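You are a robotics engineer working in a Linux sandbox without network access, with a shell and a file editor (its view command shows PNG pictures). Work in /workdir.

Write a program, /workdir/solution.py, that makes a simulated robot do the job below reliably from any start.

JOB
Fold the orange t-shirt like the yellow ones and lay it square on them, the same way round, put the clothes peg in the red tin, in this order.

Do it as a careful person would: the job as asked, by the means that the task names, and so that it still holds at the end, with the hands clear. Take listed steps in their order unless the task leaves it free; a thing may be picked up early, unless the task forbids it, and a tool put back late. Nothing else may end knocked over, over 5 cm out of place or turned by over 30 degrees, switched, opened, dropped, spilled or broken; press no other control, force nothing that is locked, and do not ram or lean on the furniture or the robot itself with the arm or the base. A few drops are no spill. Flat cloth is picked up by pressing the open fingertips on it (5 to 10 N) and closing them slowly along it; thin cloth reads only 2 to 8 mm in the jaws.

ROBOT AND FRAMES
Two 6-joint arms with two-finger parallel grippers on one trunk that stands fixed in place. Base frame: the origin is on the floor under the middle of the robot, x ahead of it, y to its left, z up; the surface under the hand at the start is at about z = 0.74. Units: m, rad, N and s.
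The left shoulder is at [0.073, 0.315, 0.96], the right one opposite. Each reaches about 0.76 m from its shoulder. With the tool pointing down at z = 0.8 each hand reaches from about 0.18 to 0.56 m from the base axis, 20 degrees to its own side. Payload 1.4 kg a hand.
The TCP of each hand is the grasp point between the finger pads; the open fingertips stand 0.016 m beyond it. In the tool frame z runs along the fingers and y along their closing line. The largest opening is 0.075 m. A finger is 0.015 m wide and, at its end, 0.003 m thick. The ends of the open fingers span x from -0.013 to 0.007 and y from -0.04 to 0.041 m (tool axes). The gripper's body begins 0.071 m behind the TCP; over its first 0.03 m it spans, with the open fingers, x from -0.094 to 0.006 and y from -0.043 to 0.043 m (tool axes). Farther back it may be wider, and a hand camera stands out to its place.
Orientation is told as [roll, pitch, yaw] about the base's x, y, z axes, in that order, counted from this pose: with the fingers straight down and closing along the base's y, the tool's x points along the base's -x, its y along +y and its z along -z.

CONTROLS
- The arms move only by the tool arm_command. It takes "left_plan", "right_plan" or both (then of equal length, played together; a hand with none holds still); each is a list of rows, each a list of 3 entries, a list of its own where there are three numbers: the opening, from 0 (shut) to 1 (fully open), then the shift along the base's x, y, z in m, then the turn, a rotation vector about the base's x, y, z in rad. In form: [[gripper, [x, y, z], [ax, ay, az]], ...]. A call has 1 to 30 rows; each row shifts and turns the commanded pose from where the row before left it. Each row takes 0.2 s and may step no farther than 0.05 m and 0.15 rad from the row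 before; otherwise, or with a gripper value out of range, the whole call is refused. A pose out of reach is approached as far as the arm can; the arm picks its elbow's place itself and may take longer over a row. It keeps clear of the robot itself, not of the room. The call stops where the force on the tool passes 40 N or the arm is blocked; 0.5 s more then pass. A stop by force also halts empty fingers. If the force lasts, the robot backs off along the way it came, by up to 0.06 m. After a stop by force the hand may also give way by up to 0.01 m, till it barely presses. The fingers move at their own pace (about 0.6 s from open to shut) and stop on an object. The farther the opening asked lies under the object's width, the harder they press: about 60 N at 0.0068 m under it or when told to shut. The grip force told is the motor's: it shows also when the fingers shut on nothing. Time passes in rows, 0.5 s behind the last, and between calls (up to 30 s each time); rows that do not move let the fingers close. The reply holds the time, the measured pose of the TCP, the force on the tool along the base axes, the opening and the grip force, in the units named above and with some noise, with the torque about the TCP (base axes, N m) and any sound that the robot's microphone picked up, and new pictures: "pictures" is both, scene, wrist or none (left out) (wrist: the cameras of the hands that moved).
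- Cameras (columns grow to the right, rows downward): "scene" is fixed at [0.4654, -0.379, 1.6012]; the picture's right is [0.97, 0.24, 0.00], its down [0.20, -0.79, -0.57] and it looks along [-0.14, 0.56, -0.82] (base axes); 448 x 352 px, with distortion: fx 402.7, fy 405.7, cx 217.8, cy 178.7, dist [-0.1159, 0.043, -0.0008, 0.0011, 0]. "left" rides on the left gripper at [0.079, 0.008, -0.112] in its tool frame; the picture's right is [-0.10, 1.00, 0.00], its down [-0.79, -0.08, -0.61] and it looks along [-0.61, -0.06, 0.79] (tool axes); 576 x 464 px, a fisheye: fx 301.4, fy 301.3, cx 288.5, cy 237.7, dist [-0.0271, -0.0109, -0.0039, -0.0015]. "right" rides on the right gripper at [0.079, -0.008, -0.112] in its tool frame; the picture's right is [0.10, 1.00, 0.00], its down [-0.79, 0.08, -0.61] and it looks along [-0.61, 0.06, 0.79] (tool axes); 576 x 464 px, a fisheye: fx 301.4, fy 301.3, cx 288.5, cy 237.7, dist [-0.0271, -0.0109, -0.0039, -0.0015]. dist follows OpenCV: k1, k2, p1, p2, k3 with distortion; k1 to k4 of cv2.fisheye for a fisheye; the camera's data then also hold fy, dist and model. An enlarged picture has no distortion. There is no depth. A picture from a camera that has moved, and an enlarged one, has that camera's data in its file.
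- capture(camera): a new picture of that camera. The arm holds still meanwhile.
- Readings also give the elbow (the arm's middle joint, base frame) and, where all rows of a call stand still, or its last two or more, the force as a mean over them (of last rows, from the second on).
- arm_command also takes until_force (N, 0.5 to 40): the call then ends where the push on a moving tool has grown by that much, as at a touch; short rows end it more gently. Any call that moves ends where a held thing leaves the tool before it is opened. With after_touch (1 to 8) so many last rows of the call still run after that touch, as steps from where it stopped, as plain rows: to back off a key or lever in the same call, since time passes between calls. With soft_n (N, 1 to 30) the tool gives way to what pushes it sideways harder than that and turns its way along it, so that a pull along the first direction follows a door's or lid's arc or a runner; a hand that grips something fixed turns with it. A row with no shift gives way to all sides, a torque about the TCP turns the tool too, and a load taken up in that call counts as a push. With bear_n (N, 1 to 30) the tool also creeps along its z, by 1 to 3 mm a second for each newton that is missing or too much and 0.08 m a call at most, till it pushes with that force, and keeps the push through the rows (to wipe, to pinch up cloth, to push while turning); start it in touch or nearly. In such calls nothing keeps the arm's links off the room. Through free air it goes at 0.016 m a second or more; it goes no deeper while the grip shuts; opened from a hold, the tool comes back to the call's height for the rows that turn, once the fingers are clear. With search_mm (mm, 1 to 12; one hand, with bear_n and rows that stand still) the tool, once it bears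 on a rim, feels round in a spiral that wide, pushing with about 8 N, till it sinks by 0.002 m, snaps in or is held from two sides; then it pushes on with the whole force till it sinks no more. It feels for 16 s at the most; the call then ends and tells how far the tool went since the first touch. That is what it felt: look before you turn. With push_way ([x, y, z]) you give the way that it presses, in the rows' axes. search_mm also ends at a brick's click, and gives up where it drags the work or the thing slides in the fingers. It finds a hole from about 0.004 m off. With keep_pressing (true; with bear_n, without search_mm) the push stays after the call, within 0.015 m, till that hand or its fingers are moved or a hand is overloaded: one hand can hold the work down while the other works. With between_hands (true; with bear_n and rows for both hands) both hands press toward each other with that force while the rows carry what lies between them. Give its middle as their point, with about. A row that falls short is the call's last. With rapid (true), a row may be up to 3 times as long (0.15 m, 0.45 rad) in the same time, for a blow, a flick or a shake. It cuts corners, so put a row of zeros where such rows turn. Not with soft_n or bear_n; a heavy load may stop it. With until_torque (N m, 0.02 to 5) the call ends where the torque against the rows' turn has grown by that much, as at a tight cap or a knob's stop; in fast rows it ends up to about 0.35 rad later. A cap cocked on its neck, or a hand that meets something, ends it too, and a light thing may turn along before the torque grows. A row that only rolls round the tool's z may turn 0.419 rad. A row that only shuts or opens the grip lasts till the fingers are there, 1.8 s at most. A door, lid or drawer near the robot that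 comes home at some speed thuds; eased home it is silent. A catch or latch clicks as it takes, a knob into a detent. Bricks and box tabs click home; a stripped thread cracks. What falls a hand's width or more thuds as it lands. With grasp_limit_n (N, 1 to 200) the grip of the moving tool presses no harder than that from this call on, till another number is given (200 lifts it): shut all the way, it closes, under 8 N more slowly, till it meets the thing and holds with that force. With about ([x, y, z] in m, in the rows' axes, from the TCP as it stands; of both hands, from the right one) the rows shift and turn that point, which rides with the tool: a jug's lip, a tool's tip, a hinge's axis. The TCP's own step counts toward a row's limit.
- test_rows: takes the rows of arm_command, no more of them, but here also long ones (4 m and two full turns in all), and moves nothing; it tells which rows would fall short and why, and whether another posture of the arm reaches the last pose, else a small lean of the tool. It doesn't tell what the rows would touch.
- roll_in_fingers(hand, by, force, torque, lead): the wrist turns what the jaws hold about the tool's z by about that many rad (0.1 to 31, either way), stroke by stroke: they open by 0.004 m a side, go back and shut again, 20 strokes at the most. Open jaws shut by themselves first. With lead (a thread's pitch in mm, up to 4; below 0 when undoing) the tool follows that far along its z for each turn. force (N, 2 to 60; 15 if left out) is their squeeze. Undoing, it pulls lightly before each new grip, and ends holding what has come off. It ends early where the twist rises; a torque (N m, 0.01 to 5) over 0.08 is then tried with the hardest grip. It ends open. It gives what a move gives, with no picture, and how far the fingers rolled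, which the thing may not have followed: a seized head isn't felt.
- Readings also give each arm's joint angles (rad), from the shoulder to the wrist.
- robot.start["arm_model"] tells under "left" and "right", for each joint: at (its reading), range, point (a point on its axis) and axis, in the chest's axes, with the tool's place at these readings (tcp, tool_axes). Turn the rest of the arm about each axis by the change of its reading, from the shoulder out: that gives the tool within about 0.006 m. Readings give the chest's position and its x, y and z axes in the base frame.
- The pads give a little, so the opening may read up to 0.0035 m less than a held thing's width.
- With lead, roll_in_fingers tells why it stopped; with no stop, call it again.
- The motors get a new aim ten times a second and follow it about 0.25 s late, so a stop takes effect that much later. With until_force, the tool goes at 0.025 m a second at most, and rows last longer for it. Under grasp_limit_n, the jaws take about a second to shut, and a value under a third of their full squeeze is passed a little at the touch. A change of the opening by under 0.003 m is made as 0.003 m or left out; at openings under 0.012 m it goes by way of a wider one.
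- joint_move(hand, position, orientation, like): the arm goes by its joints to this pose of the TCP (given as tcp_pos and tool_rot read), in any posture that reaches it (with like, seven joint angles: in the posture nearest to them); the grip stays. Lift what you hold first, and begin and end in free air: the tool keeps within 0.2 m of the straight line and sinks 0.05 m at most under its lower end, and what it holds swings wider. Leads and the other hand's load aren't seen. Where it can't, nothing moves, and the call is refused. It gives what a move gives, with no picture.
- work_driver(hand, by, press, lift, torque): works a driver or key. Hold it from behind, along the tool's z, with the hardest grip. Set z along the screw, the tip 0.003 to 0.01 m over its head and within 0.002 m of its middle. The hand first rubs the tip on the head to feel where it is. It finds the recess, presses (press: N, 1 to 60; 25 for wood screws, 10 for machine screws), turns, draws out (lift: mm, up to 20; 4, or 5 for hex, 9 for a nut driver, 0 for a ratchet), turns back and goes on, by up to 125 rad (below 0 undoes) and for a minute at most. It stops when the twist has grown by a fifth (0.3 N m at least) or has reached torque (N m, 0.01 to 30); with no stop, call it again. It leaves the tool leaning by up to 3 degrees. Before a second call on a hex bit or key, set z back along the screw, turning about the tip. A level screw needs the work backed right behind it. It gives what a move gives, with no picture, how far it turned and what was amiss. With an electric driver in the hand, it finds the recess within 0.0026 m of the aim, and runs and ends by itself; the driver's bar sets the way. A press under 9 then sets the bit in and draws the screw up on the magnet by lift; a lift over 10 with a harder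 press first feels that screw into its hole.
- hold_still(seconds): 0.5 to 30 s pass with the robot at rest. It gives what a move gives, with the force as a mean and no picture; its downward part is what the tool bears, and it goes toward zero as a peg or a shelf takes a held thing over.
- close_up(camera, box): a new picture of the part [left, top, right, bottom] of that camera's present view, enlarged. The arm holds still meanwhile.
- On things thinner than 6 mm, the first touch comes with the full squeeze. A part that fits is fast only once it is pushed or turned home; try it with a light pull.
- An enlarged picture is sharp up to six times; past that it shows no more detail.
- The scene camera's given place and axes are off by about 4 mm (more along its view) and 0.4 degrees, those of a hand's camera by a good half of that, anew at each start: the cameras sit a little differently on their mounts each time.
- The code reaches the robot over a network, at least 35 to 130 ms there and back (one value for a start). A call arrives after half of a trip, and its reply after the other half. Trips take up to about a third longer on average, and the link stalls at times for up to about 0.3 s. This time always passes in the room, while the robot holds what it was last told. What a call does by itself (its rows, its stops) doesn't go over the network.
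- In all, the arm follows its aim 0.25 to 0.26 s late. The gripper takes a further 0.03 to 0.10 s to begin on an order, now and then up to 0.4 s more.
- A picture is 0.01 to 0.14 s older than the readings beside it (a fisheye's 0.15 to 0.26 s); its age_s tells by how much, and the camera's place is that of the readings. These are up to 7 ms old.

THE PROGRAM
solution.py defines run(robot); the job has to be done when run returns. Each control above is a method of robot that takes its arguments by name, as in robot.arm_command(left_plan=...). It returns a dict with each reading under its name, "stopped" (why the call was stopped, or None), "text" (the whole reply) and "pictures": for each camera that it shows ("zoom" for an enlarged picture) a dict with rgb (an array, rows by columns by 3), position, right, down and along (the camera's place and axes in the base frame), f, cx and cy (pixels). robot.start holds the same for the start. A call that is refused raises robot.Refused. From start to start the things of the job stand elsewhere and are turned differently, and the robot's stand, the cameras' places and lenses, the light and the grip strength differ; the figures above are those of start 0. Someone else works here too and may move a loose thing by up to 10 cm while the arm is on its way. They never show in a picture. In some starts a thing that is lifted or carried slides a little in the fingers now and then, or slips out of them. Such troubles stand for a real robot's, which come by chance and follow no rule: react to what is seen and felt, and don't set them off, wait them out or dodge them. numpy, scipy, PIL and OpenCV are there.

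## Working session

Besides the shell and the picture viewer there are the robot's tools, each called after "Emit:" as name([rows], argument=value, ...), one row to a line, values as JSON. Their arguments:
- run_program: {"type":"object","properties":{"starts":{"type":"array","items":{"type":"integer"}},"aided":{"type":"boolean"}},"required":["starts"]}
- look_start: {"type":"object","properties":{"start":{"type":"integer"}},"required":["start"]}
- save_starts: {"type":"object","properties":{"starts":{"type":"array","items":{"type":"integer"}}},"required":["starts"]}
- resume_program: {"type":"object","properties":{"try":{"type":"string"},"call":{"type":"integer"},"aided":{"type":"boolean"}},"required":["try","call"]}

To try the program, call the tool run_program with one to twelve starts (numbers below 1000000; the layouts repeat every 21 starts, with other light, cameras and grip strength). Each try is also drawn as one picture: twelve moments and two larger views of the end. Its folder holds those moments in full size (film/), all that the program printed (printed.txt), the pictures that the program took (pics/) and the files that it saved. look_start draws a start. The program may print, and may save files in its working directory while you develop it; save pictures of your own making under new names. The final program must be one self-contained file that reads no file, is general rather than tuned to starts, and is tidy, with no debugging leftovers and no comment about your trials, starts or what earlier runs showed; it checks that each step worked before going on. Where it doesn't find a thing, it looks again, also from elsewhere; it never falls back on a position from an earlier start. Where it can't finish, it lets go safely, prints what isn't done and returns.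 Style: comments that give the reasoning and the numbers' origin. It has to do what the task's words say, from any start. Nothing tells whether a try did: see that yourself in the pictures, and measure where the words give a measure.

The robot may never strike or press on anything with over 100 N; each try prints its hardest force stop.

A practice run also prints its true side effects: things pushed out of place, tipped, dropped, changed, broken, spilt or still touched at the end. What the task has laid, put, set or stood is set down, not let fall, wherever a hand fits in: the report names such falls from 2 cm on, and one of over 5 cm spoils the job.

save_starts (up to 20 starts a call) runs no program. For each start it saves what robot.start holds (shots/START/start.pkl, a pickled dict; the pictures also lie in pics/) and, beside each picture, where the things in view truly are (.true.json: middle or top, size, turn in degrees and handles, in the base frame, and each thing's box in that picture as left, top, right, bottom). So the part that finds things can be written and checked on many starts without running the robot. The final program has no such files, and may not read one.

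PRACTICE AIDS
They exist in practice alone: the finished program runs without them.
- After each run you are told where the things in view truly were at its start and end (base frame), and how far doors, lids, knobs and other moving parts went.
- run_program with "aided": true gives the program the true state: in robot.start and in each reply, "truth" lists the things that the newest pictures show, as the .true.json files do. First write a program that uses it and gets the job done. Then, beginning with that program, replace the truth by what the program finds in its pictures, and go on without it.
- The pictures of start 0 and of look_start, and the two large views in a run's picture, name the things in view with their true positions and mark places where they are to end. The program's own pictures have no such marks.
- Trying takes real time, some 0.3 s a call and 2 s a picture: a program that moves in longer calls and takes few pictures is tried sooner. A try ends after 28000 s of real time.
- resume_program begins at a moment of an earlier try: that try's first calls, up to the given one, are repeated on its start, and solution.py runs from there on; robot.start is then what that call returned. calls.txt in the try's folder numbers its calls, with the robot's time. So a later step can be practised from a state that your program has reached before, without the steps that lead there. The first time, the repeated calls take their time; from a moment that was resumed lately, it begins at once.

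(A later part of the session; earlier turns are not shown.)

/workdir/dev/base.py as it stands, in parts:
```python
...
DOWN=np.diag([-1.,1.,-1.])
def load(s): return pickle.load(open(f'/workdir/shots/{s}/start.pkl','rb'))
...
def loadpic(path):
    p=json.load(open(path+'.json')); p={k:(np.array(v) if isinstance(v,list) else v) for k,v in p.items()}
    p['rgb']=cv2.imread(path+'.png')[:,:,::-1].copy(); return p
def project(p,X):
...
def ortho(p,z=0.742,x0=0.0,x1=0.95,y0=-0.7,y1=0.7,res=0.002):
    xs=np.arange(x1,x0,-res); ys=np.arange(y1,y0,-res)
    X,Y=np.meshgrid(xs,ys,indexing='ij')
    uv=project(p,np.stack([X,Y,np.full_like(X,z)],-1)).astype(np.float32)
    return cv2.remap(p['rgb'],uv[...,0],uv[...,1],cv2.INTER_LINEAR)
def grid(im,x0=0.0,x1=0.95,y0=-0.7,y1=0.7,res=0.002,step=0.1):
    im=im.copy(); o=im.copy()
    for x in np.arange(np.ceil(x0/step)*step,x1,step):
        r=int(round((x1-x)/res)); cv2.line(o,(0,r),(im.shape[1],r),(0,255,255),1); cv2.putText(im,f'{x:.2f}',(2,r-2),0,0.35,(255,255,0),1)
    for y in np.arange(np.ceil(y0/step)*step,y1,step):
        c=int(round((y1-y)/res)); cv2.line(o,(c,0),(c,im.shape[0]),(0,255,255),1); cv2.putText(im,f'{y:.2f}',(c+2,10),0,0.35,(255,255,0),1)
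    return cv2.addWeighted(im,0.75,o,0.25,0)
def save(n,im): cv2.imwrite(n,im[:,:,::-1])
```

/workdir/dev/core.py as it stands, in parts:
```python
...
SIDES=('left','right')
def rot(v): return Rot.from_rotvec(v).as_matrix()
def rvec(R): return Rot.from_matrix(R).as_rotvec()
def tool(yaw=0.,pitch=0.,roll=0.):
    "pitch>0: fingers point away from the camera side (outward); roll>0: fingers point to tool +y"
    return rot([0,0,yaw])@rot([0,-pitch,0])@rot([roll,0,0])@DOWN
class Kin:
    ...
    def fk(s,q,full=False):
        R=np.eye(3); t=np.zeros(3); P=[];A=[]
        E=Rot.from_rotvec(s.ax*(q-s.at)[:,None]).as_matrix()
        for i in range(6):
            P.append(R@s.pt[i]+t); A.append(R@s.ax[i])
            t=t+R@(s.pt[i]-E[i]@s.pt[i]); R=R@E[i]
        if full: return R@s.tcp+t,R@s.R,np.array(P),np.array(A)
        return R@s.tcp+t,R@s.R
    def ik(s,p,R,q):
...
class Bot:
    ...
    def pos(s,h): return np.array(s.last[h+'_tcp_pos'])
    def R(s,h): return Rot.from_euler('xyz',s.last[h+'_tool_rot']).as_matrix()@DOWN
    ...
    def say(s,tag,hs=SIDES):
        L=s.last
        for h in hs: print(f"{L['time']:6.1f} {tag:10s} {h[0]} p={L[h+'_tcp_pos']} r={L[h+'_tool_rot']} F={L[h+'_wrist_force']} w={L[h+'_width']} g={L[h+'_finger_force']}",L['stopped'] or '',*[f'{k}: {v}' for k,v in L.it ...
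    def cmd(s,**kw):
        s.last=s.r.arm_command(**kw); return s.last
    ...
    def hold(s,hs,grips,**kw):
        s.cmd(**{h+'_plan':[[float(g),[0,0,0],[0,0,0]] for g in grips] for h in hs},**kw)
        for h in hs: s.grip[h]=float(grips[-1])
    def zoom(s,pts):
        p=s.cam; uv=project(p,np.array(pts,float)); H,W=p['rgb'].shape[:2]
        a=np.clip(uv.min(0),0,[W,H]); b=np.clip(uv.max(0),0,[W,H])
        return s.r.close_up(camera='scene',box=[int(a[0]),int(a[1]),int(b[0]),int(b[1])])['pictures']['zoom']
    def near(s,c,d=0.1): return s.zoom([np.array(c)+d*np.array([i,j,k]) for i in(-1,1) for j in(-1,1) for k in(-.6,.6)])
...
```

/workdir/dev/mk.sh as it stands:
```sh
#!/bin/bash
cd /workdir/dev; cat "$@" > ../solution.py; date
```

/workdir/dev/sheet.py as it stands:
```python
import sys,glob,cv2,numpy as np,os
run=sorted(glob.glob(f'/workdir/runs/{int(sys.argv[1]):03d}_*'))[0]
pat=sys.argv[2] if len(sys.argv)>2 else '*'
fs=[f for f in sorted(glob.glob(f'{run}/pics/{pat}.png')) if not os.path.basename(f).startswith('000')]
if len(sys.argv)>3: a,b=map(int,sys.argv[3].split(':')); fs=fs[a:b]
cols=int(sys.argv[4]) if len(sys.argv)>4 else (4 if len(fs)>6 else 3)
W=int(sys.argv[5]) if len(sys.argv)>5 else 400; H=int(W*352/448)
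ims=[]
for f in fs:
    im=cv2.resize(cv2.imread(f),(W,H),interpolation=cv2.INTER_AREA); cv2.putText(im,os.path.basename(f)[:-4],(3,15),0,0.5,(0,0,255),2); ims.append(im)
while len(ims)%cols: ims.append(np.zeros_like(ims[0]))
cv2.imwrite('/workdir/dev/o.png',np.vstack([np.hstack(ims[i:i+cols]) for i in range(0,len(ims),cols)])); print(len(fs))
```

View /workdir/dev/o.png

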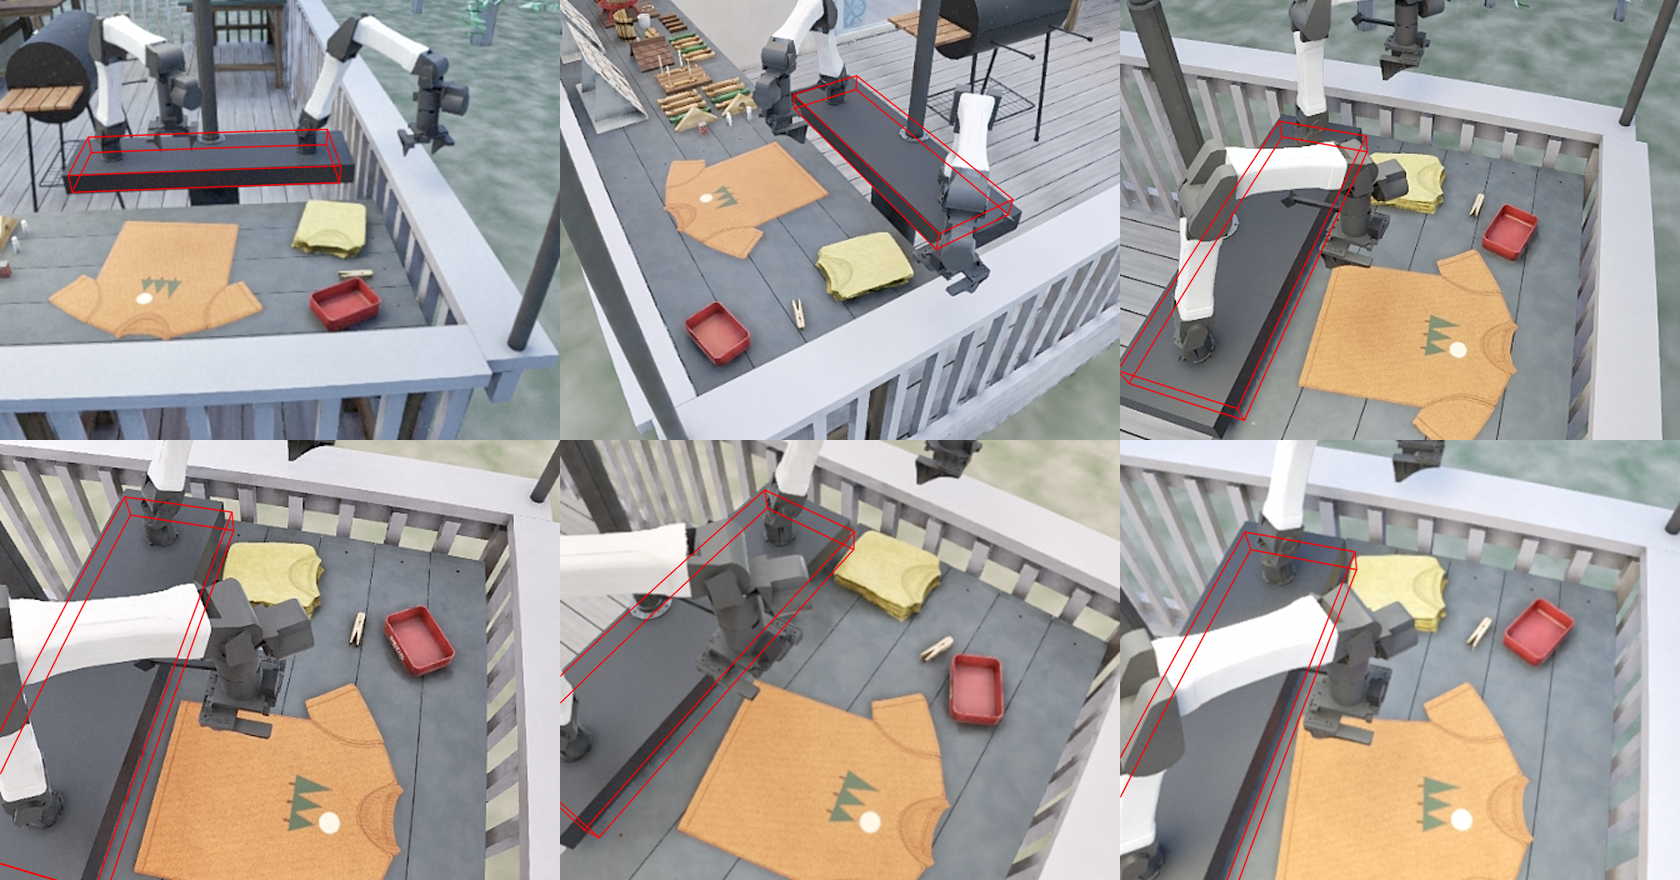

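```bash
cd /workdir/dev; cat > o3.py <<'E'
from base import *
from scipy.ndimage import map_coordinates as mc, maximum_filter
S=list(range(23))+[42]
P={s:load(s)['pictures']['scene'] for s in S}
G={}
for s in S:
    g=np.log(cv2.GaussianBlur(P[s]['rgb'].astype(np.float32).mean(2),(0,0),0.8)+8)
    G[s]=np.minimum(np.hypot(cv2.Sobel(g,5,1,0),cv2.Sobel(g,5,0,1)),0.5)
def score(pts,ss=S,off=None):
    t=0
    for s in ss:
        uv=project(P[s],pts+(0 if off is None else off[s])); t=t+mc(G[s],[uv[...,1],uv[...,0]],order=1).mean(-1)
    return t/len(ss)
def peaks(sc,A,B,n=5):
    m=(maximum_filter(sc,9)==sc); i=np.argwhere(m); i=i[np.argsort(-sc[m])][:n]
    for a,b in i: print('   ',round(A[a],3),round(B[b],3),round(float(sc[a,b]),3))
X=np.arange(0.1,0.24,0.002); Z=np.arange(0.76,0.93,0.002); Y=np.linspace(-0.3,0.38,40)
print('plate front'); peaks(score(np.stack(np.meshgrid(X,Y,Z,indexing='ij'),-1).transpose(0,2,1,3)),X,Z)
Y=np.arange(0.34,0.5,0.002); X=np.linspace(-0.03,0.16,30)
print('plate left'); peaks(score(np.stack(np.meshgrid(X,Y,Z,indexing='ij'),-1).transpose(1,2,0,3)),Y,Z)
for ss in ([0,21,42],[1,22]):
    Y=np.arange(0.44,0.8,0.002); X=np.linspace(0.1,0.7,60); Z=np.arange(0.72,1.0,0.002)
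    print('rail',ss); peaks(score(np.stack(np.meshgrid(X,Y,Z,indexing='ij'),-1).transpose(1,2,0,3),ss),Y,Z,8)
E
python3 o3.py
cat > o1.py <<'E'
from base import *
ims=[]
for s in (16,20,3,14,5,0):
    st=load(s); im=ortho(st['pictures']['scene'],z=0.742,x0=0.05,x1=0.85,y0=0.05,y1=0.75,res=0.0017)
    ims.append(grid(im,x0=0.05,x1=0.85,y0=0.05,y1=0.75,res=0.0017,step=0.05))
save('o.png',np.vstack([np.hstack(ims[:3]),np.hstack(ims[3:])]))
E
python3 o1.py
```

```text
plate front
    0.164 0.794 0.427
    0.164 0.858 0.373
    0.128 0.76 0.356
    0.196 0.878 0.348
    0.232 0.93 0.303
plate left
    0.452 0.842 0.433
    0.436 0.858 0.427
    0.47 0.87 0.398
    0.482 0.818 0.392
    0.454 0.888 0.388
rail [0, 21, 42]
    0.618 0.808 0.498
    0.604 0.818 0.498
    0.672 0.766 0.494
    0.784 0.83 0.49
    0.698 0.746 0.49
    0.772 0.838 0.49
    0.622 0.84 0.488
    0.638 0.828 0.488
rail [1, 22]
    0.586 0.77 0.498
    0.52 0.884 0.498
    0.528 0.84 0.497
    0.468 0.944 0.496
    0.468 0.914 0.466
    0.52 0.722 0.462
    0.56 0.784 0.453
    0.592 0.724 0.449
```

View /workdir/dev/o.png

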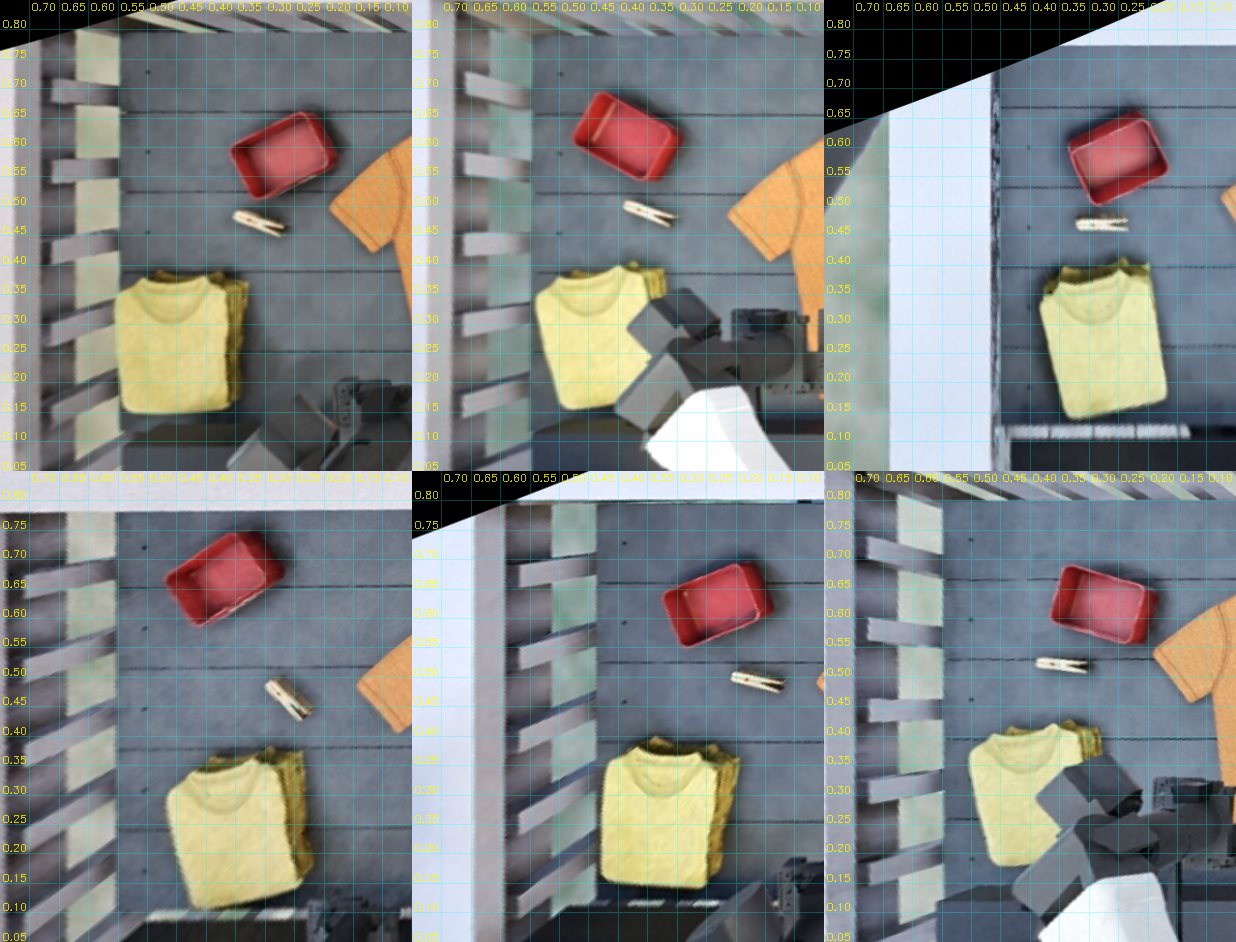

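```bash
cd /workdir/dev; cat > o4.py <<'E'
from base import *
ims=[]
for n,p,r,w in (('006',[0.3154, -0.2248, 0.7577],[0.012, -0.017, 0.206],0.038),('016',[0.3118, -0.2258, 0.8449],[0.012, -0.012, 0.208],0.037),('011',[0.3166, -0.2253, 0.8152],[0.012, -0.021, 0.204],0.003)):
    pic=loadpic(f'/workdir/runs/004_start4/pics/{n}_zoom'); R=Rot.from_euler('xyz',r).as_matrix()@DOWN
    im=(255*(pic['rgb']/255.)**0.7).astype(np.uint8)
    for q in ([-0.003,w/2,0.016],[-0.003,-w/2,0.016],[-0.094,0.043,-0.071],[-0.094,-0.043,-0.071],[0.079,-0.008,-0.112]):
        uv=project(pic,p+R@q); cv2.circle(im,tuple(int(round(a)) for a in uv),2,(0,255,0),-1)
    ims.append(im)
save('o.png',np.hstack(ims))
E
python3 o4.py; grep -h "stopped in row" ../runs/004_start4/printed.txt | head -1 | cut -c140-; sed -n '/^time: 10.1/,/chest axes/p' ../runs/004_start4/printed.txt | grep -v left_; cat ../runs/004_start4/calls.txt | tr '\n' ';'
```

```text
he force on the tool changed by as much as was asked; the commanded pose now lies on the row's line, as far along as the tool got
time: 10.1
right_tcp_pos: [0.3159, -0.2249, 0.7573]
right_tool_rot: [0.012, -0.019, 0.206]
right_wrist_force: [-1.2, -1.1, 9.2]
right_mean force: [-1.0, -0.64, 8.27]
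right_ft_torque: [0.07, 0.07, 0.0]
right_width: 0.003
right_finger_force: 49.7
right_joint angles: [0.269, 0.492, 0.0, 2.197, 0.431, 1.559, 0.063]
right_elbow: [0.1999, -0.2618, 1.1928]
right joints allow a turn about the tool's z of: [2.094, -2.269]
chest position: [-0.0001, 0.0, 0.9601]
chest axes: [[1.0, 0.0, 0.0001], [0.0, 1.0, 0.0], [-0.0001, 0.0, 1.0]]
1 2.0 s arm_command;2 2.7 s arm_command;3 4.5 s arm_command;4 6.1 s arm_command;5 6.1 s close_up;6 10.1 s arm_command;7 10.2 s close_up;8 11.6 s arm_command;9 11.7 s close_up;10 11.8 s capture;11 13.2 s arm_command;12 14.5 s arm_command;13 16.1 s arm_command;14 16.2 s close_up;15 18.0 s arm_command;16 18.8 s arm_command;17 21.4 s arm_command;18 22.9 s arm_command;19 23.0 s close_up;20 32.4 s arm_command;21 32.5 s close_up;22 34.8 s arm_command;23 34.9 s close_up;24 35.0 s capture;25 37.5 s arm_command;26 40.1 s arm_command;27 41.7 s arm_command;28 41.8 s close_up;
```

View /workdir/dev/o.png

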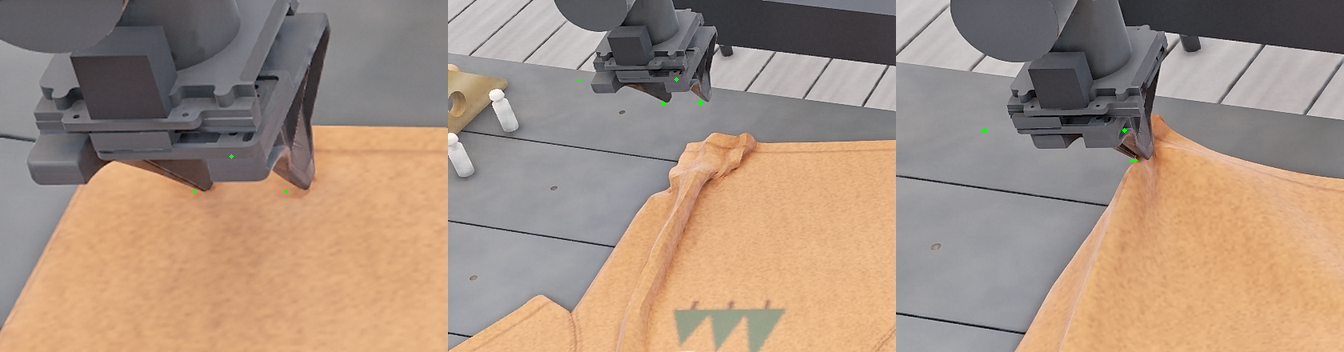

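```bash
cd /workdir/dev; cat >> core.py <<'E'
TIP=np.array([-0.003,0,0.014]); TABLE=0.74; UP=np.array([0,0,1.]); D=np.radians
def unit(a): return np.array([np.cos(a),np.sin(a),0.])
def slerp(A,B,t): return rot(t*rvec(B@A.T))@A
class Bot2(Bot):
    def __init__(s,robot):
        super().__init__(robot); st=robot.start
        s.kin={h:Kin(st['arm_model'][h],np.array(st['chest position'])) for h in SIDES}
        for k in s.kin.values():
            k.rng[2,0]=0.3; k.rng[3]=[-1.45,1.45]; k.rng[4]=[0.12,3.02]; k.rng[5]=[-2.0,2.0]
        s.cam=st['pictures']['scene']; s.want={h:s.R(h) for h in SIDES}
    def tip(s,h): return s.pos(h)+s.R(h)@TIP
    def lean(s,h,tip,R,q):
        k=s.kin[h]; r=tip-k.pt[0]; ax=np.cross(r,UP); ax/=np.linalg.norm(ax)
        def tr(a):
            R1=rot(ax*a)@R; q1,e=k.ik(tip-R1@TIP,R1,q); return R1,q1,e
        R1,q1,e=tr(0)
        if e<5e-4: return R1,q1,0
        best=(e,R1,q1)
        for a in np.arange(0.15,1.6,0.15):
            R1,q1,e=tr(a)
            if e<5e-4:
                lo,hi=a-0.15,a
                for _ in range(4):
                    R2,q2,e=tr((lo+hi)/2)
                    if e<5e-4: hi=(lo+hi)/2; R1,q1=R2,q2
                    else: lo=(lo+hi)/2
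                return R1,q1,0
            if e<best[0]: best=(e,R1,q1)
        return best[1],best[2],best[0]
    def plan(s,way,speed,turn):
        "way: hand -> [(tip,R)]"
        hs=list(way); cur={h:(s.tip(h),s.R(h)) for h in hs}; q={h:s.q(h) for h in hs}
        pose={h:(s.pos(h),s.R(h)) for h in hs}; rows={h:[] for h in hs}
        for i in range(len(way[hs[0]])):
            end={h:(np.array(way[h][i][0],float),s.lean(h,np.array(way[h][i][0],float),way[h][i][1],q[h])[0]) for h in hs}
            n=int(max(1,np.ceil(max(max(np.linalg.norm(end[h][0]-cur[h][0])/speed,np.linalg.norm(rvec(end[h][1]@cur[h][1].T))/turn) for h in hs)/0.2)))
            for j in range(1,n+1):
                d={}
                for h in hs:
                    t=cur[h][0]+(end[h][0]-cur[h][0])*j/n
                    R,q[h],e=s.lean(h,t,slerp(cur[h][1],end[h][1],j/n),q[h])
                    if e: print('  unreachable',h,t.round(3),round(e,3),q[h].round(2))
                    p=t-R@TIP; d[h]=(p-pose[h][0],rvec(R@pose[h][1].T)); pose[h]=(p,R)
                m=int(np.ceil(max(max(np.linalg.norm(a)/0.049,np.linalg.norm(b)/0.148) for a,b in d.values())+1e-9))
                for h in hs: rows[h]+=[[s.grip[h],(d[h][0]/m).tolist(),(d[h][1]/m).tolist()]]*m
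            cur=end
        return rows
    def move(s,tag='',speed=0.2,turn=0.7,kw={},**way):
        way={h:(w if isinstance(w,list) else [w]) for h,w in way.items()}
        rows=s.plan(way,speed,turn); N=len(next(iter(rows.values())))
        for i in range(0,N,30):
            s.cmd(**{h+'_plan':rows[h][i:i+30] for h in way},**kw)
            s.say(tag,list(way))
            if s.last['stopped']: break
        for h in way: print('        err',h,((s.tip(h)-way[h][-1][0])*1000).round(0))
    def pinch(s,op=0.45,n=7,**tg):
        hs=list(tg)
        for h in hs: s.grip[h]=op
        s.move('above',**{h:(tg[h][0]+0.05*UP,tg[h][1]) for h in hs})
        s.move('near',speed=0.1,**{h:(tg[h][0]+0.014*UP,tg[h][1]) for h in hs})
        s.hold(hs,[op]*7,bear_n=n,push_way=[0,0,-1]); s.say('bear',hs)
        for h in hs: print('        err',h,((s.tip(h)-tg[h][0])*1000).round(0))
        s.hold(hs,list(np.linspace(op,0.17,4)[1:])+[0],bear_n=n,push_way=[0,0,-1]); s.say('shut',hs)
    def wide(s): return s.zoom([[x,y,z] for x in(0.15,0.7) for y in(-0.45,0.2) for z in(0.74,0.9)])
def frame(t):
    c=np.array(t['own_corners']); o=(c[0]+c[1])/2; u=np.array(t['neck'])-o; u[2]=0; u/=np.linalg.norm(u); return o,u,np.cross(UP,u),np.arctan2(u[1],u[0])
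E
cat > e2.py <<'E'
def run(robot):
    b=Bot2(robot)
    o,u,v,a=frame(robot.start['truth'][0])
    Ph=o+0.02*u+0.0945*v; Ps=o+0.415*u+0.0945*v
    b.move('clear',left=[(np.array([0.28,0.3,0.97]),tool(0)),(Ph+0.15*UP,tool(a))],right=[(np.array([0.36,-0.2,0.95]),tool(0,0.3)),(np.array([0.5,-0.25,0.9]),tool(0,0.5))])
    b.pinch(left=(Ph,tool(a)))
    b.near(Ph,0.07)
    T=Ph-0.06*u+0.02*UP
    b.move('pull',speed=0.1,left=[(Ph+0.02*UP,tool(a)),(T,tool(a,0,-0.4))])
    b.wide(); o2,u2,v2,a2=frame([t for t in b.last.get('truth',robot.capture(camera='scene')['truth']) if t['name'].startswith('orange')][0])
    t=robot.capture(camera='scene')['truth'][0]; print(t)
    c=np.array(t['own_corners']); v2=c[3]-c[2]; v2[2]=0; v2/=np.linalg.norm(v2); u2=np.cross(v2,UP); a2=np.arctan2(u2[1],u2[0])
    Ps=np.array(t['neck'])-0.019*u2+0.0945*v2
    b.pinch(right=(Ps,tool(a2+0.1,D(38))))
    b.near(Ps,0.07)
    L=0.395; at=D(-62); ut=unit(at); vt=np.cross(UP,ut); H=np.array([0.375,0.06,TABLE])
    def line(P,ang,pl=0.,pr=0.): return (P,tool(ang,pl)),(P+L*unit(ang),tool(ang,pr))
    def both(tag,ls,**k): b.move(tag,left=[l[0] for l in ls],right=[l[1] for l in ls],**k)
    P0=b.tip('left'); d=b.tip('right')-P0; a0=np.arctan2(d[1],d[0]); print('L0',np.linalg.norm(d)); P0[2]=TABLE
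    S=H+0.0*vt+0.37*UP
    both('lift',[line(P0+0.1*UP,a0,0.1,D(38))]+[line(P0+(S-P0)*[k,k,0]+(0.1+0.27*min(1,k*1.6))*UP,a0+(at-a0)*k,0.3,D(38)*(1-k)) for k in (0.25,0.5,0.75,1)],speed=0.15)
    b.zoom([[x,y,z] for x in(0.25,0.6) for y in(-0.4,0.1) for z in(0.74,1.15)]); robot.capture(camera='left')
    both('leg1',[line(H-0.19*vt+0.185*UP,at,0.2)],speed=0.1)
    b.wide()
    both('leg2',[line(H-0.09*vt+0.095*UP,at,0.1)],speed=0.1)
    b.wide()
    both('leg2',[line(H-0.005*vt+0.012*UP,at,0.)],speed=0.1)
    b.wide()
    b.hold(SIDES,[0.4,0.4])
    b.move('up',left=[(b.tip('left')+0.08*UP,tool(at)),(np.array([0.33,0.2,0.92]),tool(-0.5))],right=[(b.tip('right')+0.08*UP,tool(at)),(np.array([0.33,-0.42,0.95]),tool(-0.5))])
    b.wide(); print(robot.capture(camera='scene')['truth'][0])
E
./mk.sh core.py e2.py
```

```text
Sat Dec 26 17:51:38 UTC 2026
```

Emit:
run_program(starts=[4], aided=true)

```text
start 4: the program ran to its end; ended at 34 s after 28 calls; force stops 0; side effects: none; picture: runs/005_start4/film.png
truly, at the start (base frame, m): orange t-shirt middle [0.492, -0.098, 0.742], its own corners (two of the hem, then the upper outer ends) [[0.234, 0.025, 0.742], [0.294, -0.303, 0.742], [0.65, -0.326, 0.743], [0.56, 0.171, 0.743]], the middle of its top edge [0.692, -0.062, 0.742], 100% lying open; clothes peg middle [0.515, 0.396, 0.747], turned -73.0 degrees; peg tin top [0.668, 0.339, 0.744], turned -112.0 degrees; folded yellow t-shirt middle [0.336, 0.309, 0.771], turned -88.0 degrees; folded yellow t-shirt middle [0.347, 0.302, 0.75], turned -90.0 degrees
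truly, at the end (base frame, m): orange t-shirt middle [0.372, -0.05, 0.75], its own corners (two of the hem, then the upper outer ends) [[0.311, 0.094, 0.748], [0.169, -0.06, 0.742], [0.465, -0.296, 0.742], [0.382, 0.163, 0.742]], the middle of its top edge [0.536, -0.048, 0.753], 66% lying open; clothes peg middle [0.515, 0.396, 0.747], turned -73.0 degrees; peg tin top [0.668, 0.339, 0.744], turned -112.0 degrees; folded yellow t-shirt middle [0.336, 0.309, 0.771], turned -88.0 degrees; porch post middle [0.37, -0.475, 0.764], turned -90.0 degrees; folded yellow t-shirt middle [0.347, 0.302, 0.75], turned -90.0 degrees; porch post middle [0.29, -0.475, 0.764], turned -90.0 degrees; gable with a hole middle [0.295, -0.535, 0.777], turned 0.0 degrees; chimney middle [0.47, -0.475, 0.759], turned -90.0 degrees; plain gable middle [0.475, -0.535, 0.777], turned 0.0 degrees; long plain log middle [0.295, -0.595, 0.75], turned 0.0 degrees; long green log middle [0.475, -0.595, 0.75], turned 0.0 degrees; long green log middle [0.295, -0.645, 0.75], turned 0.0 degrees; long plain log middle [0.475, -0.645, 0.75], turned 0.0 degrees; long plain log middle [0.295, -0.695, 0.75], turned 0.0 degrees; long plain log middle [0.475, -0.695, 0.75], turned 0.0 degrees
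arm; short by 0.01 m and 0.017 rad)
        err right [ 4. -3. 18.]
  17.1 bear       r p=[0.6342, 0.0253, 0.7827] r=[0.032, -0.735, 0.218] F=[-2.3, -2.1, 0.6] w=0.0338 g=0.0  right hand out of reach, approached as far as the arm can: row 1 (row 1: the arm would meet the robot's body; short by 0.0 m and 0.0 rad)
        err right [ 4. -3. 32.]
  18.1 shut       r p=[0.6336, 0.0247, 0.7803] r=[0.03, -0.731, 0.215] F=[-2.1, -2.1, 1.3] w=0.0267 g=0.0  right hand out of reach, approached as far as the arm can: row 1 (row 1: the arm would meet the robot's body; short by 0.0 m and 0.0 rad)
L0 0.39465499316948566
  19.7 lift       l p=[0.2527, -0.0378, 0.7611] r=[-0.075, -0.026, 0.183] F=[3.7, -3.1, 2.8] w=0.003 g=50.6  left hand out of reach, approached as far as the arm can: row 1 (row 1: the arm would meet the other arm; short by 0.016 m and 0.017 rad)
  19.7 lift       r p=[0.623, 0.0189, 0.7619] r=[0.009, -0.677, 0.215] F=[4.3, 0.8, -1.4] w=0.0 g=38.4 
        err left [-119.  -98. -363.]
        err right [  73.  310. -357.]
  25.5 leg1       l p=[0.195, -0.0229, 0.9245] r=[-0.007, -0.157, -1.04] F=[1.1, 0.0, -1.3] w=0.003 g=50.1 
  25.5 leg1       r p=[0.3976, -0.3723, 0.9463] r=[-0.032, -0.047, -1.087] F=[-0.8, -0.4, -1.6] w=0.0 g=38.5 
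        err left [-10.   2. -14.]
        err right [6. 2. 7.]
  27.6 leg2       l p=[0.2942, 0.0228, 0.8737] r=[0.037, -0.134, -1.099] F=[-1.4, -0.1, 1.0] w=0.003 g=50.3 
  27.6 leg2       r p=[0.4656, -0.3313, 0.868] r=[-0.003, -0.005, -1.084] F=[-4.7, 0.6, 0.1] w=0.0 g=38.5 
        err left [ 1.  1. 25.]
        err right [-14.  -3.  19.]
  30.0 leg2       l p=[0.3677, 0.0618, 0.7654] r=[-0.01, 0.012, -1.09] F=[-4.8, 1.2, 1.4] w=0.003 g=50.2 
  30.0 leg2       r p=[0.5715, -0.2887, 0.7695] r=[0.042, -0.026, -1.085] F=[-7.9, 0.3, 0.2] w=0.0 g=38.8 
        err left [-2.  2. -1.]
        err right [18. -0.  4.]
  33.9 up         l p=[0.3382, 0.1962, 0.9193] r=[0.0, -0.007, -0.534] F=[2.5, -1.4, 0.7] w=0.03 g=0.0 
  33.9 up         r p=[0.3346, -0.4133, 0.9507] r=[-0.002, 0.01, -0.543] F=[2.9, -1.0, 0.2] w=0.03 g=0.0 
        err left [ 11.  -5. -15.]
        err right [  7.   5. -13.]
{'name': 'orange t-shirt', 'centre': [0.372, -0.05, 0.75], 'corners': [[0.37, 0.166, 0.743], [0.169, -0.06, 0.742], [0.455, -0.303, 0.743], [0.561, -0.094, 0.742]], 'top_z': 0.802, 'own_corners': [[0.311, 0.094, 0.748], [0.169, -0.06, 0.742], [0.465, -0.296, 0.742], [0.382, 0.163, 0.742]], 'lies_open': 0.66, 'neck': [0.536, -0.048, 0.753]}
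```

```bash
cd /workdir; head -24 runs/005_start4/printed.txt | cut -c1-330; python3 dev/sheet.py 5
```

```text
   3.7 clear      l p=[0.262, -0.0402, 0.9109] r=[-0.028, 0.009, 0.154] F=[-2.8, 3.3, -1.4] w=0.075 g=0.1 
   3.7 clear      r p=[0.4802, -0.2495, 0.9118] r=[-0.016, -0.477, -0.005] F=[-3.1, -0.4, -0.5] w=0.075 g=0.1 
        err left [-2.  2.  5.]
        err right [-11.   0.   1.]
   4.9 above      l p=[0.2643, -0.0422, 0.8125] r=[0.024, 0.016, 0.189] F=[0.2, 0.0, 0.6] w=0.0343 g=0.1 
        err left [0. 1. 6.]
   6.0 near       l p=[0.2678, -0.0483, 0.7701] r=[-0.009, -0.009, 0.185] F=[0.6, -0.3, 1.5] w=0.0343 g=0.0 
        err left [ 4. -5.  0.]
   8.0 bear       l p=[0.2697, -0.0508, 0.7594] r=[-0.021, -0.016, 0.185] F=[-0.4, 1.9, 6.6] w=0.0343 g=0.1  left hand out of reach, approached as far as the arm can: row 7 (row 7: the arm would meet the robot's body; short by 0.0 m and 0.0 rad)
        err left [ 6. -8.  3.]
  10.8 shut       l p=[0.2716, -0.0548, 0.7593] r=[-0.036, -0.021, 0.185] F=[0.5, 0.2, 9.9] w=0.003 g=49.4 
  12.2 pull       l p=[0.2531, -0.0377, 0.7607] r=[-0.066, -0.023, 0.184] F=[4.0, -1.5, 5.8] w=0.003 g=50.2  left hand out of reach, approached as far as the arm can: row 3 (row 3: the arm would meet the robot's body; short by 0.004 m and 0.017 rad)
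        err left [ 49.  15. -15.]
{'name': 'orange t-shirt', 'centre': [0.471, -0.087, 0.743], 'corners': [[0.547, 0.174, 0.742], [0.223, 0.015, 0.752], [0.26, -0.274, 0.742], [0.614, -0.321, 0.743]], 'top_z': 0.756, 'own_corners': [[0.223, 0.015, 0.752], [0.26, -0.274, 0.742], [0.614, -0.321, 0.743], [0.547, 0.174, 0.742]], 'lies_open': 1.0, 'neck': [0.673, -0.
  14.9 above      r p=[0.6404, 0.0327, 0.803] r=[0.068, -0.776, 0.223] F=[1.9, 1.0, -0.2] w=0.0338 g=0.0 
        err right [10.  5.  3.]
  16.3 near       r p=[0.6346, 0.0255, 0.7822] r=[0.033, -0.738, 0.218] F=[-3.5, -2.3, 1.0] w=0.0338 g=0.1  right hand out of reach, approached as far as the arm can: row 3 (row 3: the arm would meet the other arm; short by 0.01 m and 0.017 rad)
        err right [ 4. -3. 18.]
  17.1 bear       r p=[0.6342, 0.0253, 0.7827] r=[0.032, -0.735, 0.218] F=[-2.3, -2.1, 0.6] w=0.0338 g=0.0  right hand out of reach, approached as far as the arm can: row 1 (row 1: the arm would meet the robot's body; short by 0.0 m and 0.0 rad)
        err right [ 4. -3. 32.]
  18.1 shut       r p=[0.6336, 0.0247, 0.7803] r=[0.03, -0.731, 0.215] F=[-2.1, -2.1, 1.3] w=0.0267 g=0.0  right hand out of reach, approached as far as the arm can: row 1 (row 1: the arm would meet the robot's body; short by 0.0 m and 0.0 rad)
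L0 0.39465499316948566
  19.7 lift       l p=[0.2527, -0.0378, 0.7611] r=[-0.075, -0.026, 0.183] F=[3.7, -3.1, 2.8] w=0.003 g=50.6  left hand out of reach, approached as far as the arm can: row 1 (row 1: the arm would meet the other arm; short by 0.016 m and 0.017 rad)
  19.7 lift       r p=[0.623, 0.0189, 0.7619] r=[0.009, -0.677, 0.215] F=[4.3, 0.8, -1.4] w=0.0 g=38.4 
12
```

View /workdir/dev/o.png

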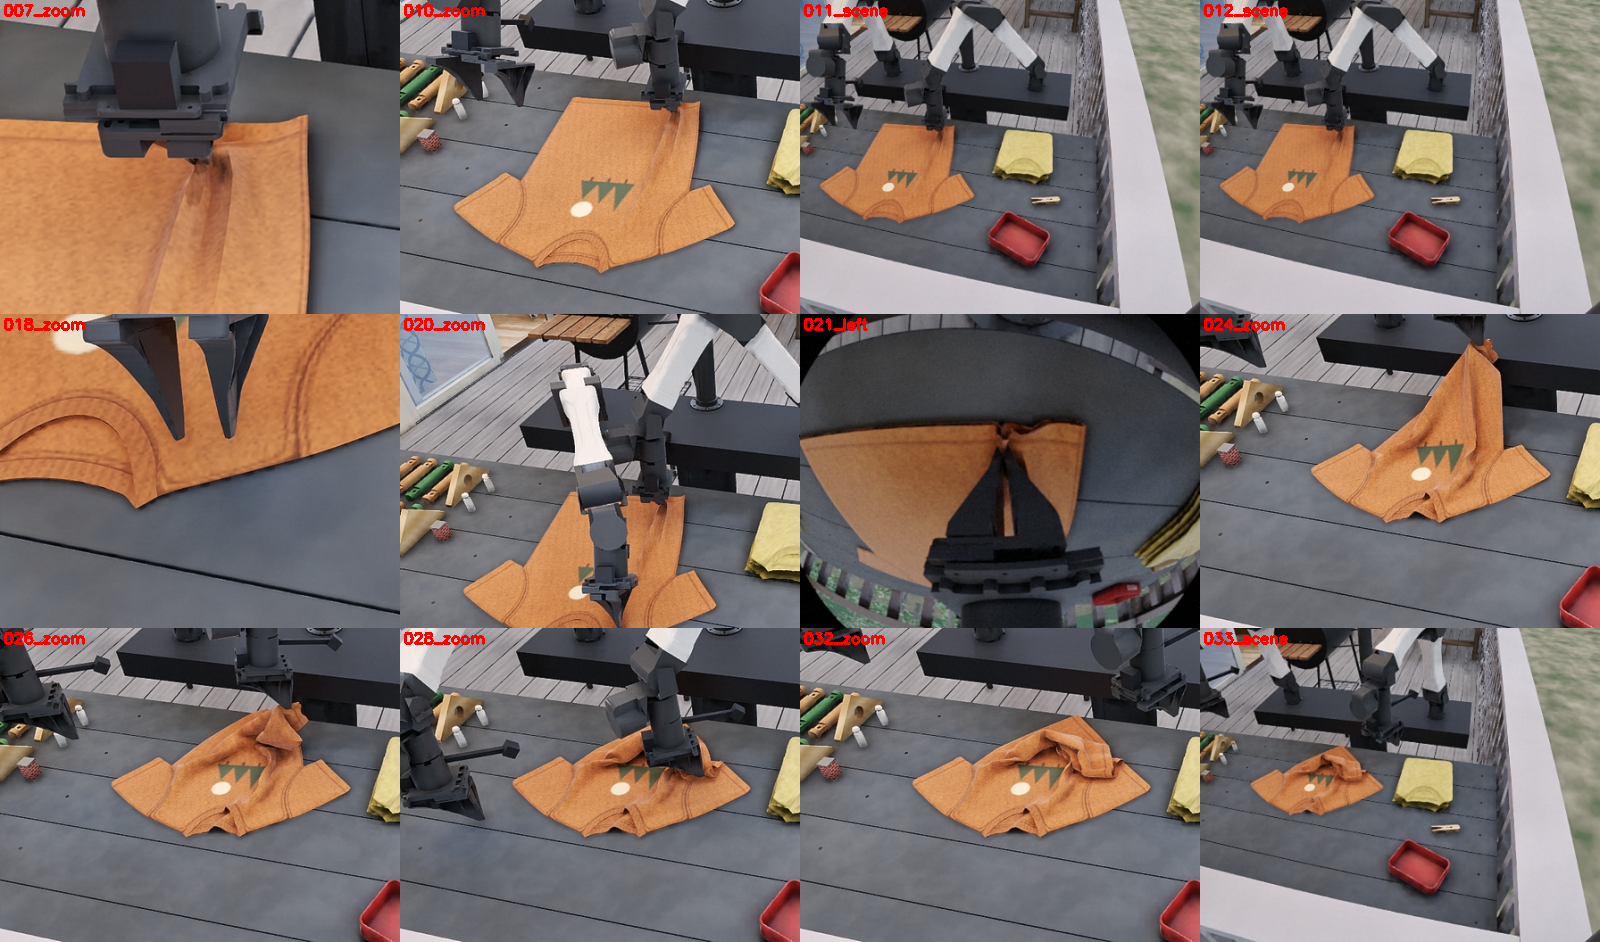

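```bash
cd /workdir/dev; cat > e3.py <<'E'
import json
def run(robot):
    b=Bot2(robot); rng=np.random.default_rng(0); U=rng.uniform; out=[]
    def feas(h,poses):
        q=b.q(h); p,R=b.pos(h),b.R(h)
        for P,Q in poses:
            for t in np.linspace(0,1,6)[1:]:
                q,e=b.kin[h].ik(p+(P-p)*t,slerp(R,Q,t),q)
                if e>1e-3: return False
            p,R=P,Q
        return True
    def rows(h,poses,g):
        p,R=b.pos(h),b.R(h); o=[]
        for P,Q in poses: o.append([g,(P-p).tolist(),rvec(Q@R.T).tolist()]); p,R=P,Q
        return o
    A=lambda *a:np.array(a)
    L0=(A(0.3,0.35,0.92),tool(0)); R0=(A(0.3,-0.3,0.92),tool(0))
    n=0
    while n<440:
        k='ABCD'[n%4]; g=float(rng.choice([0,0,0.45]))
        if k=='A':
            R=tool(U(-0.6,2.0),U(-0.3,0.9),U(-0.3,0.9)); P=A(0.36,U(-0.2,0.33),U(0.76,0.86))
            w=dict(left=[(A(0.25,0.55,0.95),tool(0.5))]*3,right=[R0,(P,R),(P-[0.24,0,0],R)])
        elif k=='B':
            R=tool(U(-1.6,1.6),U(-0.5,0.5),U(-0.5,0.5)); P=A(0.36,U(-0.1,0.52),U(0.76,0.86))
            w=dict(right=[(A(0.25,-0.5,0.95),tool(-0.5))]*3,left=[L0,(P,R),(P-[0.24,0,0],R)])
        elif k=='C':
            P=A(U(0.27,0.45),U(-0.1,0.35),U(0.8,0.95)); a=U(-1.2,0.2); v=unit(a+np.pi/2)
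            RL=tool(a+rng.choice([0,0,0,-1.57,1.57])+U(-0.3,0.3),U(-0.3,0.6),U(-0.6,0.3))
            RR=tool(a+U(-0.3,0.3),U(-0.3,0.5),U(-0.2,1.2)) if U()<0.5 else tool(a+1.57+U(-0.3,0.3),U(0,1.2),U(-0.3,0.3))
            w=dict(left=[L0,(P+0.22*v,RL),(P,RL)],right=[R0,(P-0.08*v,RR),(P-0.08*v,RR)])
            w['left'][2]=(P-0.06*v,RL)
        else:
            az=U(-0.3,0.7); P=A(0.06,-0.3,U(0.76,0.95))+U(0.35,0.66)*unit(az); RR=tool(az+U(-0.5,0.3),U(0.1,0.8))
            RL=tool(U(-0.6,0.4),U(-0.4,0.2),U(-0.5,0.1)); Q=A(U(0.24,0.33),0.15,U(0.76,0.9))
            w=dict(left=[L0,(Q,RL),(Q-[0,0.38,0],RL)],right=[R0,(P,RR),(P,RR)])
        if not all(feas(h,w[h]) for h in w): continue
        try: r=robot.test_rows(**{h+'_plan':rows(h,w[h],g) for h in w})
        except robot.Refused as e: print(e); continue
        n+=1
        out.append(dict(k=k,g=g,w={h:[(p.tolist(),R.tolist()) for p,R in w[h]] for h in w},text=r['text']))
    json.dump(out,open('probes.json','w'))
    for o in out[:12]: print(o['k'],o['text'][:300])
E
./mk.sh core.py e3.py
```

```text
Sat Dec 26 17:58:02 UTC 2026
```

Emit:
run_program(starts=[4])

```text
start 4: the program ran to its end; ended at 53 s after 440 calls; force stops 0; side effects: none; picture: runs/006_start4/film.png
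truly, at the start (base frame, m): orange t-shirt middle [0.492, -0.098, 0.742], its own corners (two of the hem, then the upper outer ends) [[0.234, 0.025, 0.742], [0.294, -0.303, 0.742], [0.65, -0.326, 0.743], [0.56, 0.171, 0.743]], the middle of its top edge [0.692, -0.062, 0.742], 100% lying open; clothes peg middle [0.515, 0.396, 0.747], turned -73.0 degrees; peg tin top [0.668, 0.339, 0.744], turned -112.0 degrees; folded yellow t-shirt middle [0.336, 0.309, 0.771], turned -88.0 degrees; folded yellow t-shirt middle [0.347, 0.302, 0.75], turned -90.0 degrees
truly, at the end (base frame, m): orange t-shirt middle [0.492, -0.098, 0.742], its own corners (two of the hem, then the upper outer ends) [[0.234, 0.025, 0.742], [0.294, -0.303, 0.742], [0.65, -0.326, 0.743], [0.56, 0.171, 0.743]], the middle of its top edge [0.692, -0.062, 0.742], 100% lying open; clothes peg middle [0.515, 0.396, 0.747], turned -73.0 degrees; peg tin top [0.668, 0.339, 0.744], turned -112.0 degrees; folded yellow t-shirt middle [0.336, 0.309, 0.771], turned -88.0 degrees; folded yellow t-shirt middle [0.347, 0.302, 0.75], turned -90.0 degrees
A right hand would fall short: row 3 (row 3: the arm would meet the robot's body; short by 0.087 m and 0.0 rad; no clear posture reaches the last pose from here)
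B every row is in reach
C left hand would fall short: row 3 (row 3: the arm would meet the other arm; short by 0.048 m and 0.0 rad; another posture of the arm reaches the last pose)
D every row is in reach
A right hand would fall short: row 3 (row 3: the arm would meet the robot's body; short by 0.057 m and 0.0 rad; no clear posture reaches the last pose from here)
B left hand would fall short: row 3 (row 3: the arm would meet the robot's body; short by 0.099 m and 0.0 rad; no clear posture reaches the last pose from here)
C left hand would fall short: row 3 (row 3: the arm would meet the other arm; short by 0.115 m and 0.0 rad; another posture of the arm reaches the last pose)
D left hand would fall short: row 3 (row 3: the arm would meet the other arm; short by 0.167 m and 0.0 rad; another posture of the arm reaches the last pose)
A right hand would fall short: row 3 (row 3: the arm would meet the robot's body; short by 0.07 m and 0.0 rad; no clear posture reaches the last pose from here)
B left hand would fall short: row 3 (row 3: the arm would meet the robot's body; short by 0.082 m and 0.0 rad; no clear posture reaches the last pose from here)
C every row is in reach
D every row is in reach
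```

```bash
cd /workdir/dev; cat > fitc.py <<'E'
from base import *
from core import *
import re,collections
from scipy.optimize import least_squares
st=load(4); K={h:Kin(st['arm_model'][h],np.array(st['chest position'])) for h in SIDES}
pr=json.load(open('/workdir/runs/006_start4/probes.json'))
Q0={'left':np.array([0,0.5,1.4,1.2,1.57,0]),'right':np.array([0,0.5,1.4,1.2,1.57,0])}
def conf(h,p,R):
    q=Q0[h]; p0,R0=K[h].fk(q)
    for t in (0.33,0.66,1): q,e=K[h].ik(p0+(p-p0)*t,slerp(R0,R,t),q)
    p,R,P,A=K[h].fk(q,True); return p,R,P,A
data=[]; cnt=collections.Counter()
for o in pr:
    w={h:[(np.array(p),np.array(R)) for p,R in o['w'][h]] for h in SIDES}
    mv='right' if o['k']=='A' else 'left'; ot='left' if mv=='right' else 'right'
    m=re.findall(r'(\w+) hand would fall short: row (\d) \(row \d: ([^;]*); short by ([\d.]+) m',o['text'])
    cnt[(o['k'],tuple(x[:3] for x in m))]+=1
    a,b=w[mv][1][0],w[mv][2][0]; d=(b-a)/np.linalg.norm(b-a); R=w[mv][2][1]
    if not m: data.append((o['k'],o['g'],0,{mv:conf(mv,b,R),ot:conf(ot,*w[ot][2])},mv)); continue
    if len(m)==1 and m[0][0]==mv and m[0][1]=='3' and 'meet' in m[0][2]:
        sh=float(m[0][3])
        if sh>np.linalg.norm(b-a)-0.005: continue
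        data.append((o['k'],o['g'],1 if 'body' in m[0][2] else 2,{mv:conf(mv,b-d*sh,R),ot:conf(ot,*w[ot][2])},mv))
for k,v in sorted(cnt.items()): print(k,v)
pickle.dump(data,open('cdata.pkl','wb'))
print(sorted(float(x) for o in pr if o['k']=='A' for x in re.findall(r'short by ([\d.]+) m',o['text']))[:60])
E
python3 fitc.py
```

```text
('A', (('right', '3', "the arm would meet the robot's body"),)) 110
('B', ()) 5
('B', (('left', '3', "the arm would meet the robot's body"),)) 105
('C', ()) 47
('C', (('left', '3', 'the arm would meet the other arm'),)) 63
('D', ()) 65
('D', (('left', '3', 'the arm would meet the other arm'),)) 45
[0.034, 0.04, 0.046, 0.052, 0.053, 0.054, 0.054, 0.057, 0.057, 0.057, 0.058, 0.06, 0.062, 0.063, 0.064, 0.065, 0.065, 0.066, 0.067, 0.067, 0.068, 0.068, 0.069, 0.069, 0.07, 0.071, 0.072, 0.072, 0.074, 0.075, 0.075, 0.076, 0.078, 0.078, 0.08, 0.081, 0.081, 0.082, 0.083, 0.084, 0.084, 0.084, 0.085, 0.085, 0.086, 0.086, 0.086, 0.086, 0.086, 0.087, 0.087, 0.087, 0.087, 0.087, 0.087, 0.087, 0.088, 0.089, 0.089, 0.089]
```

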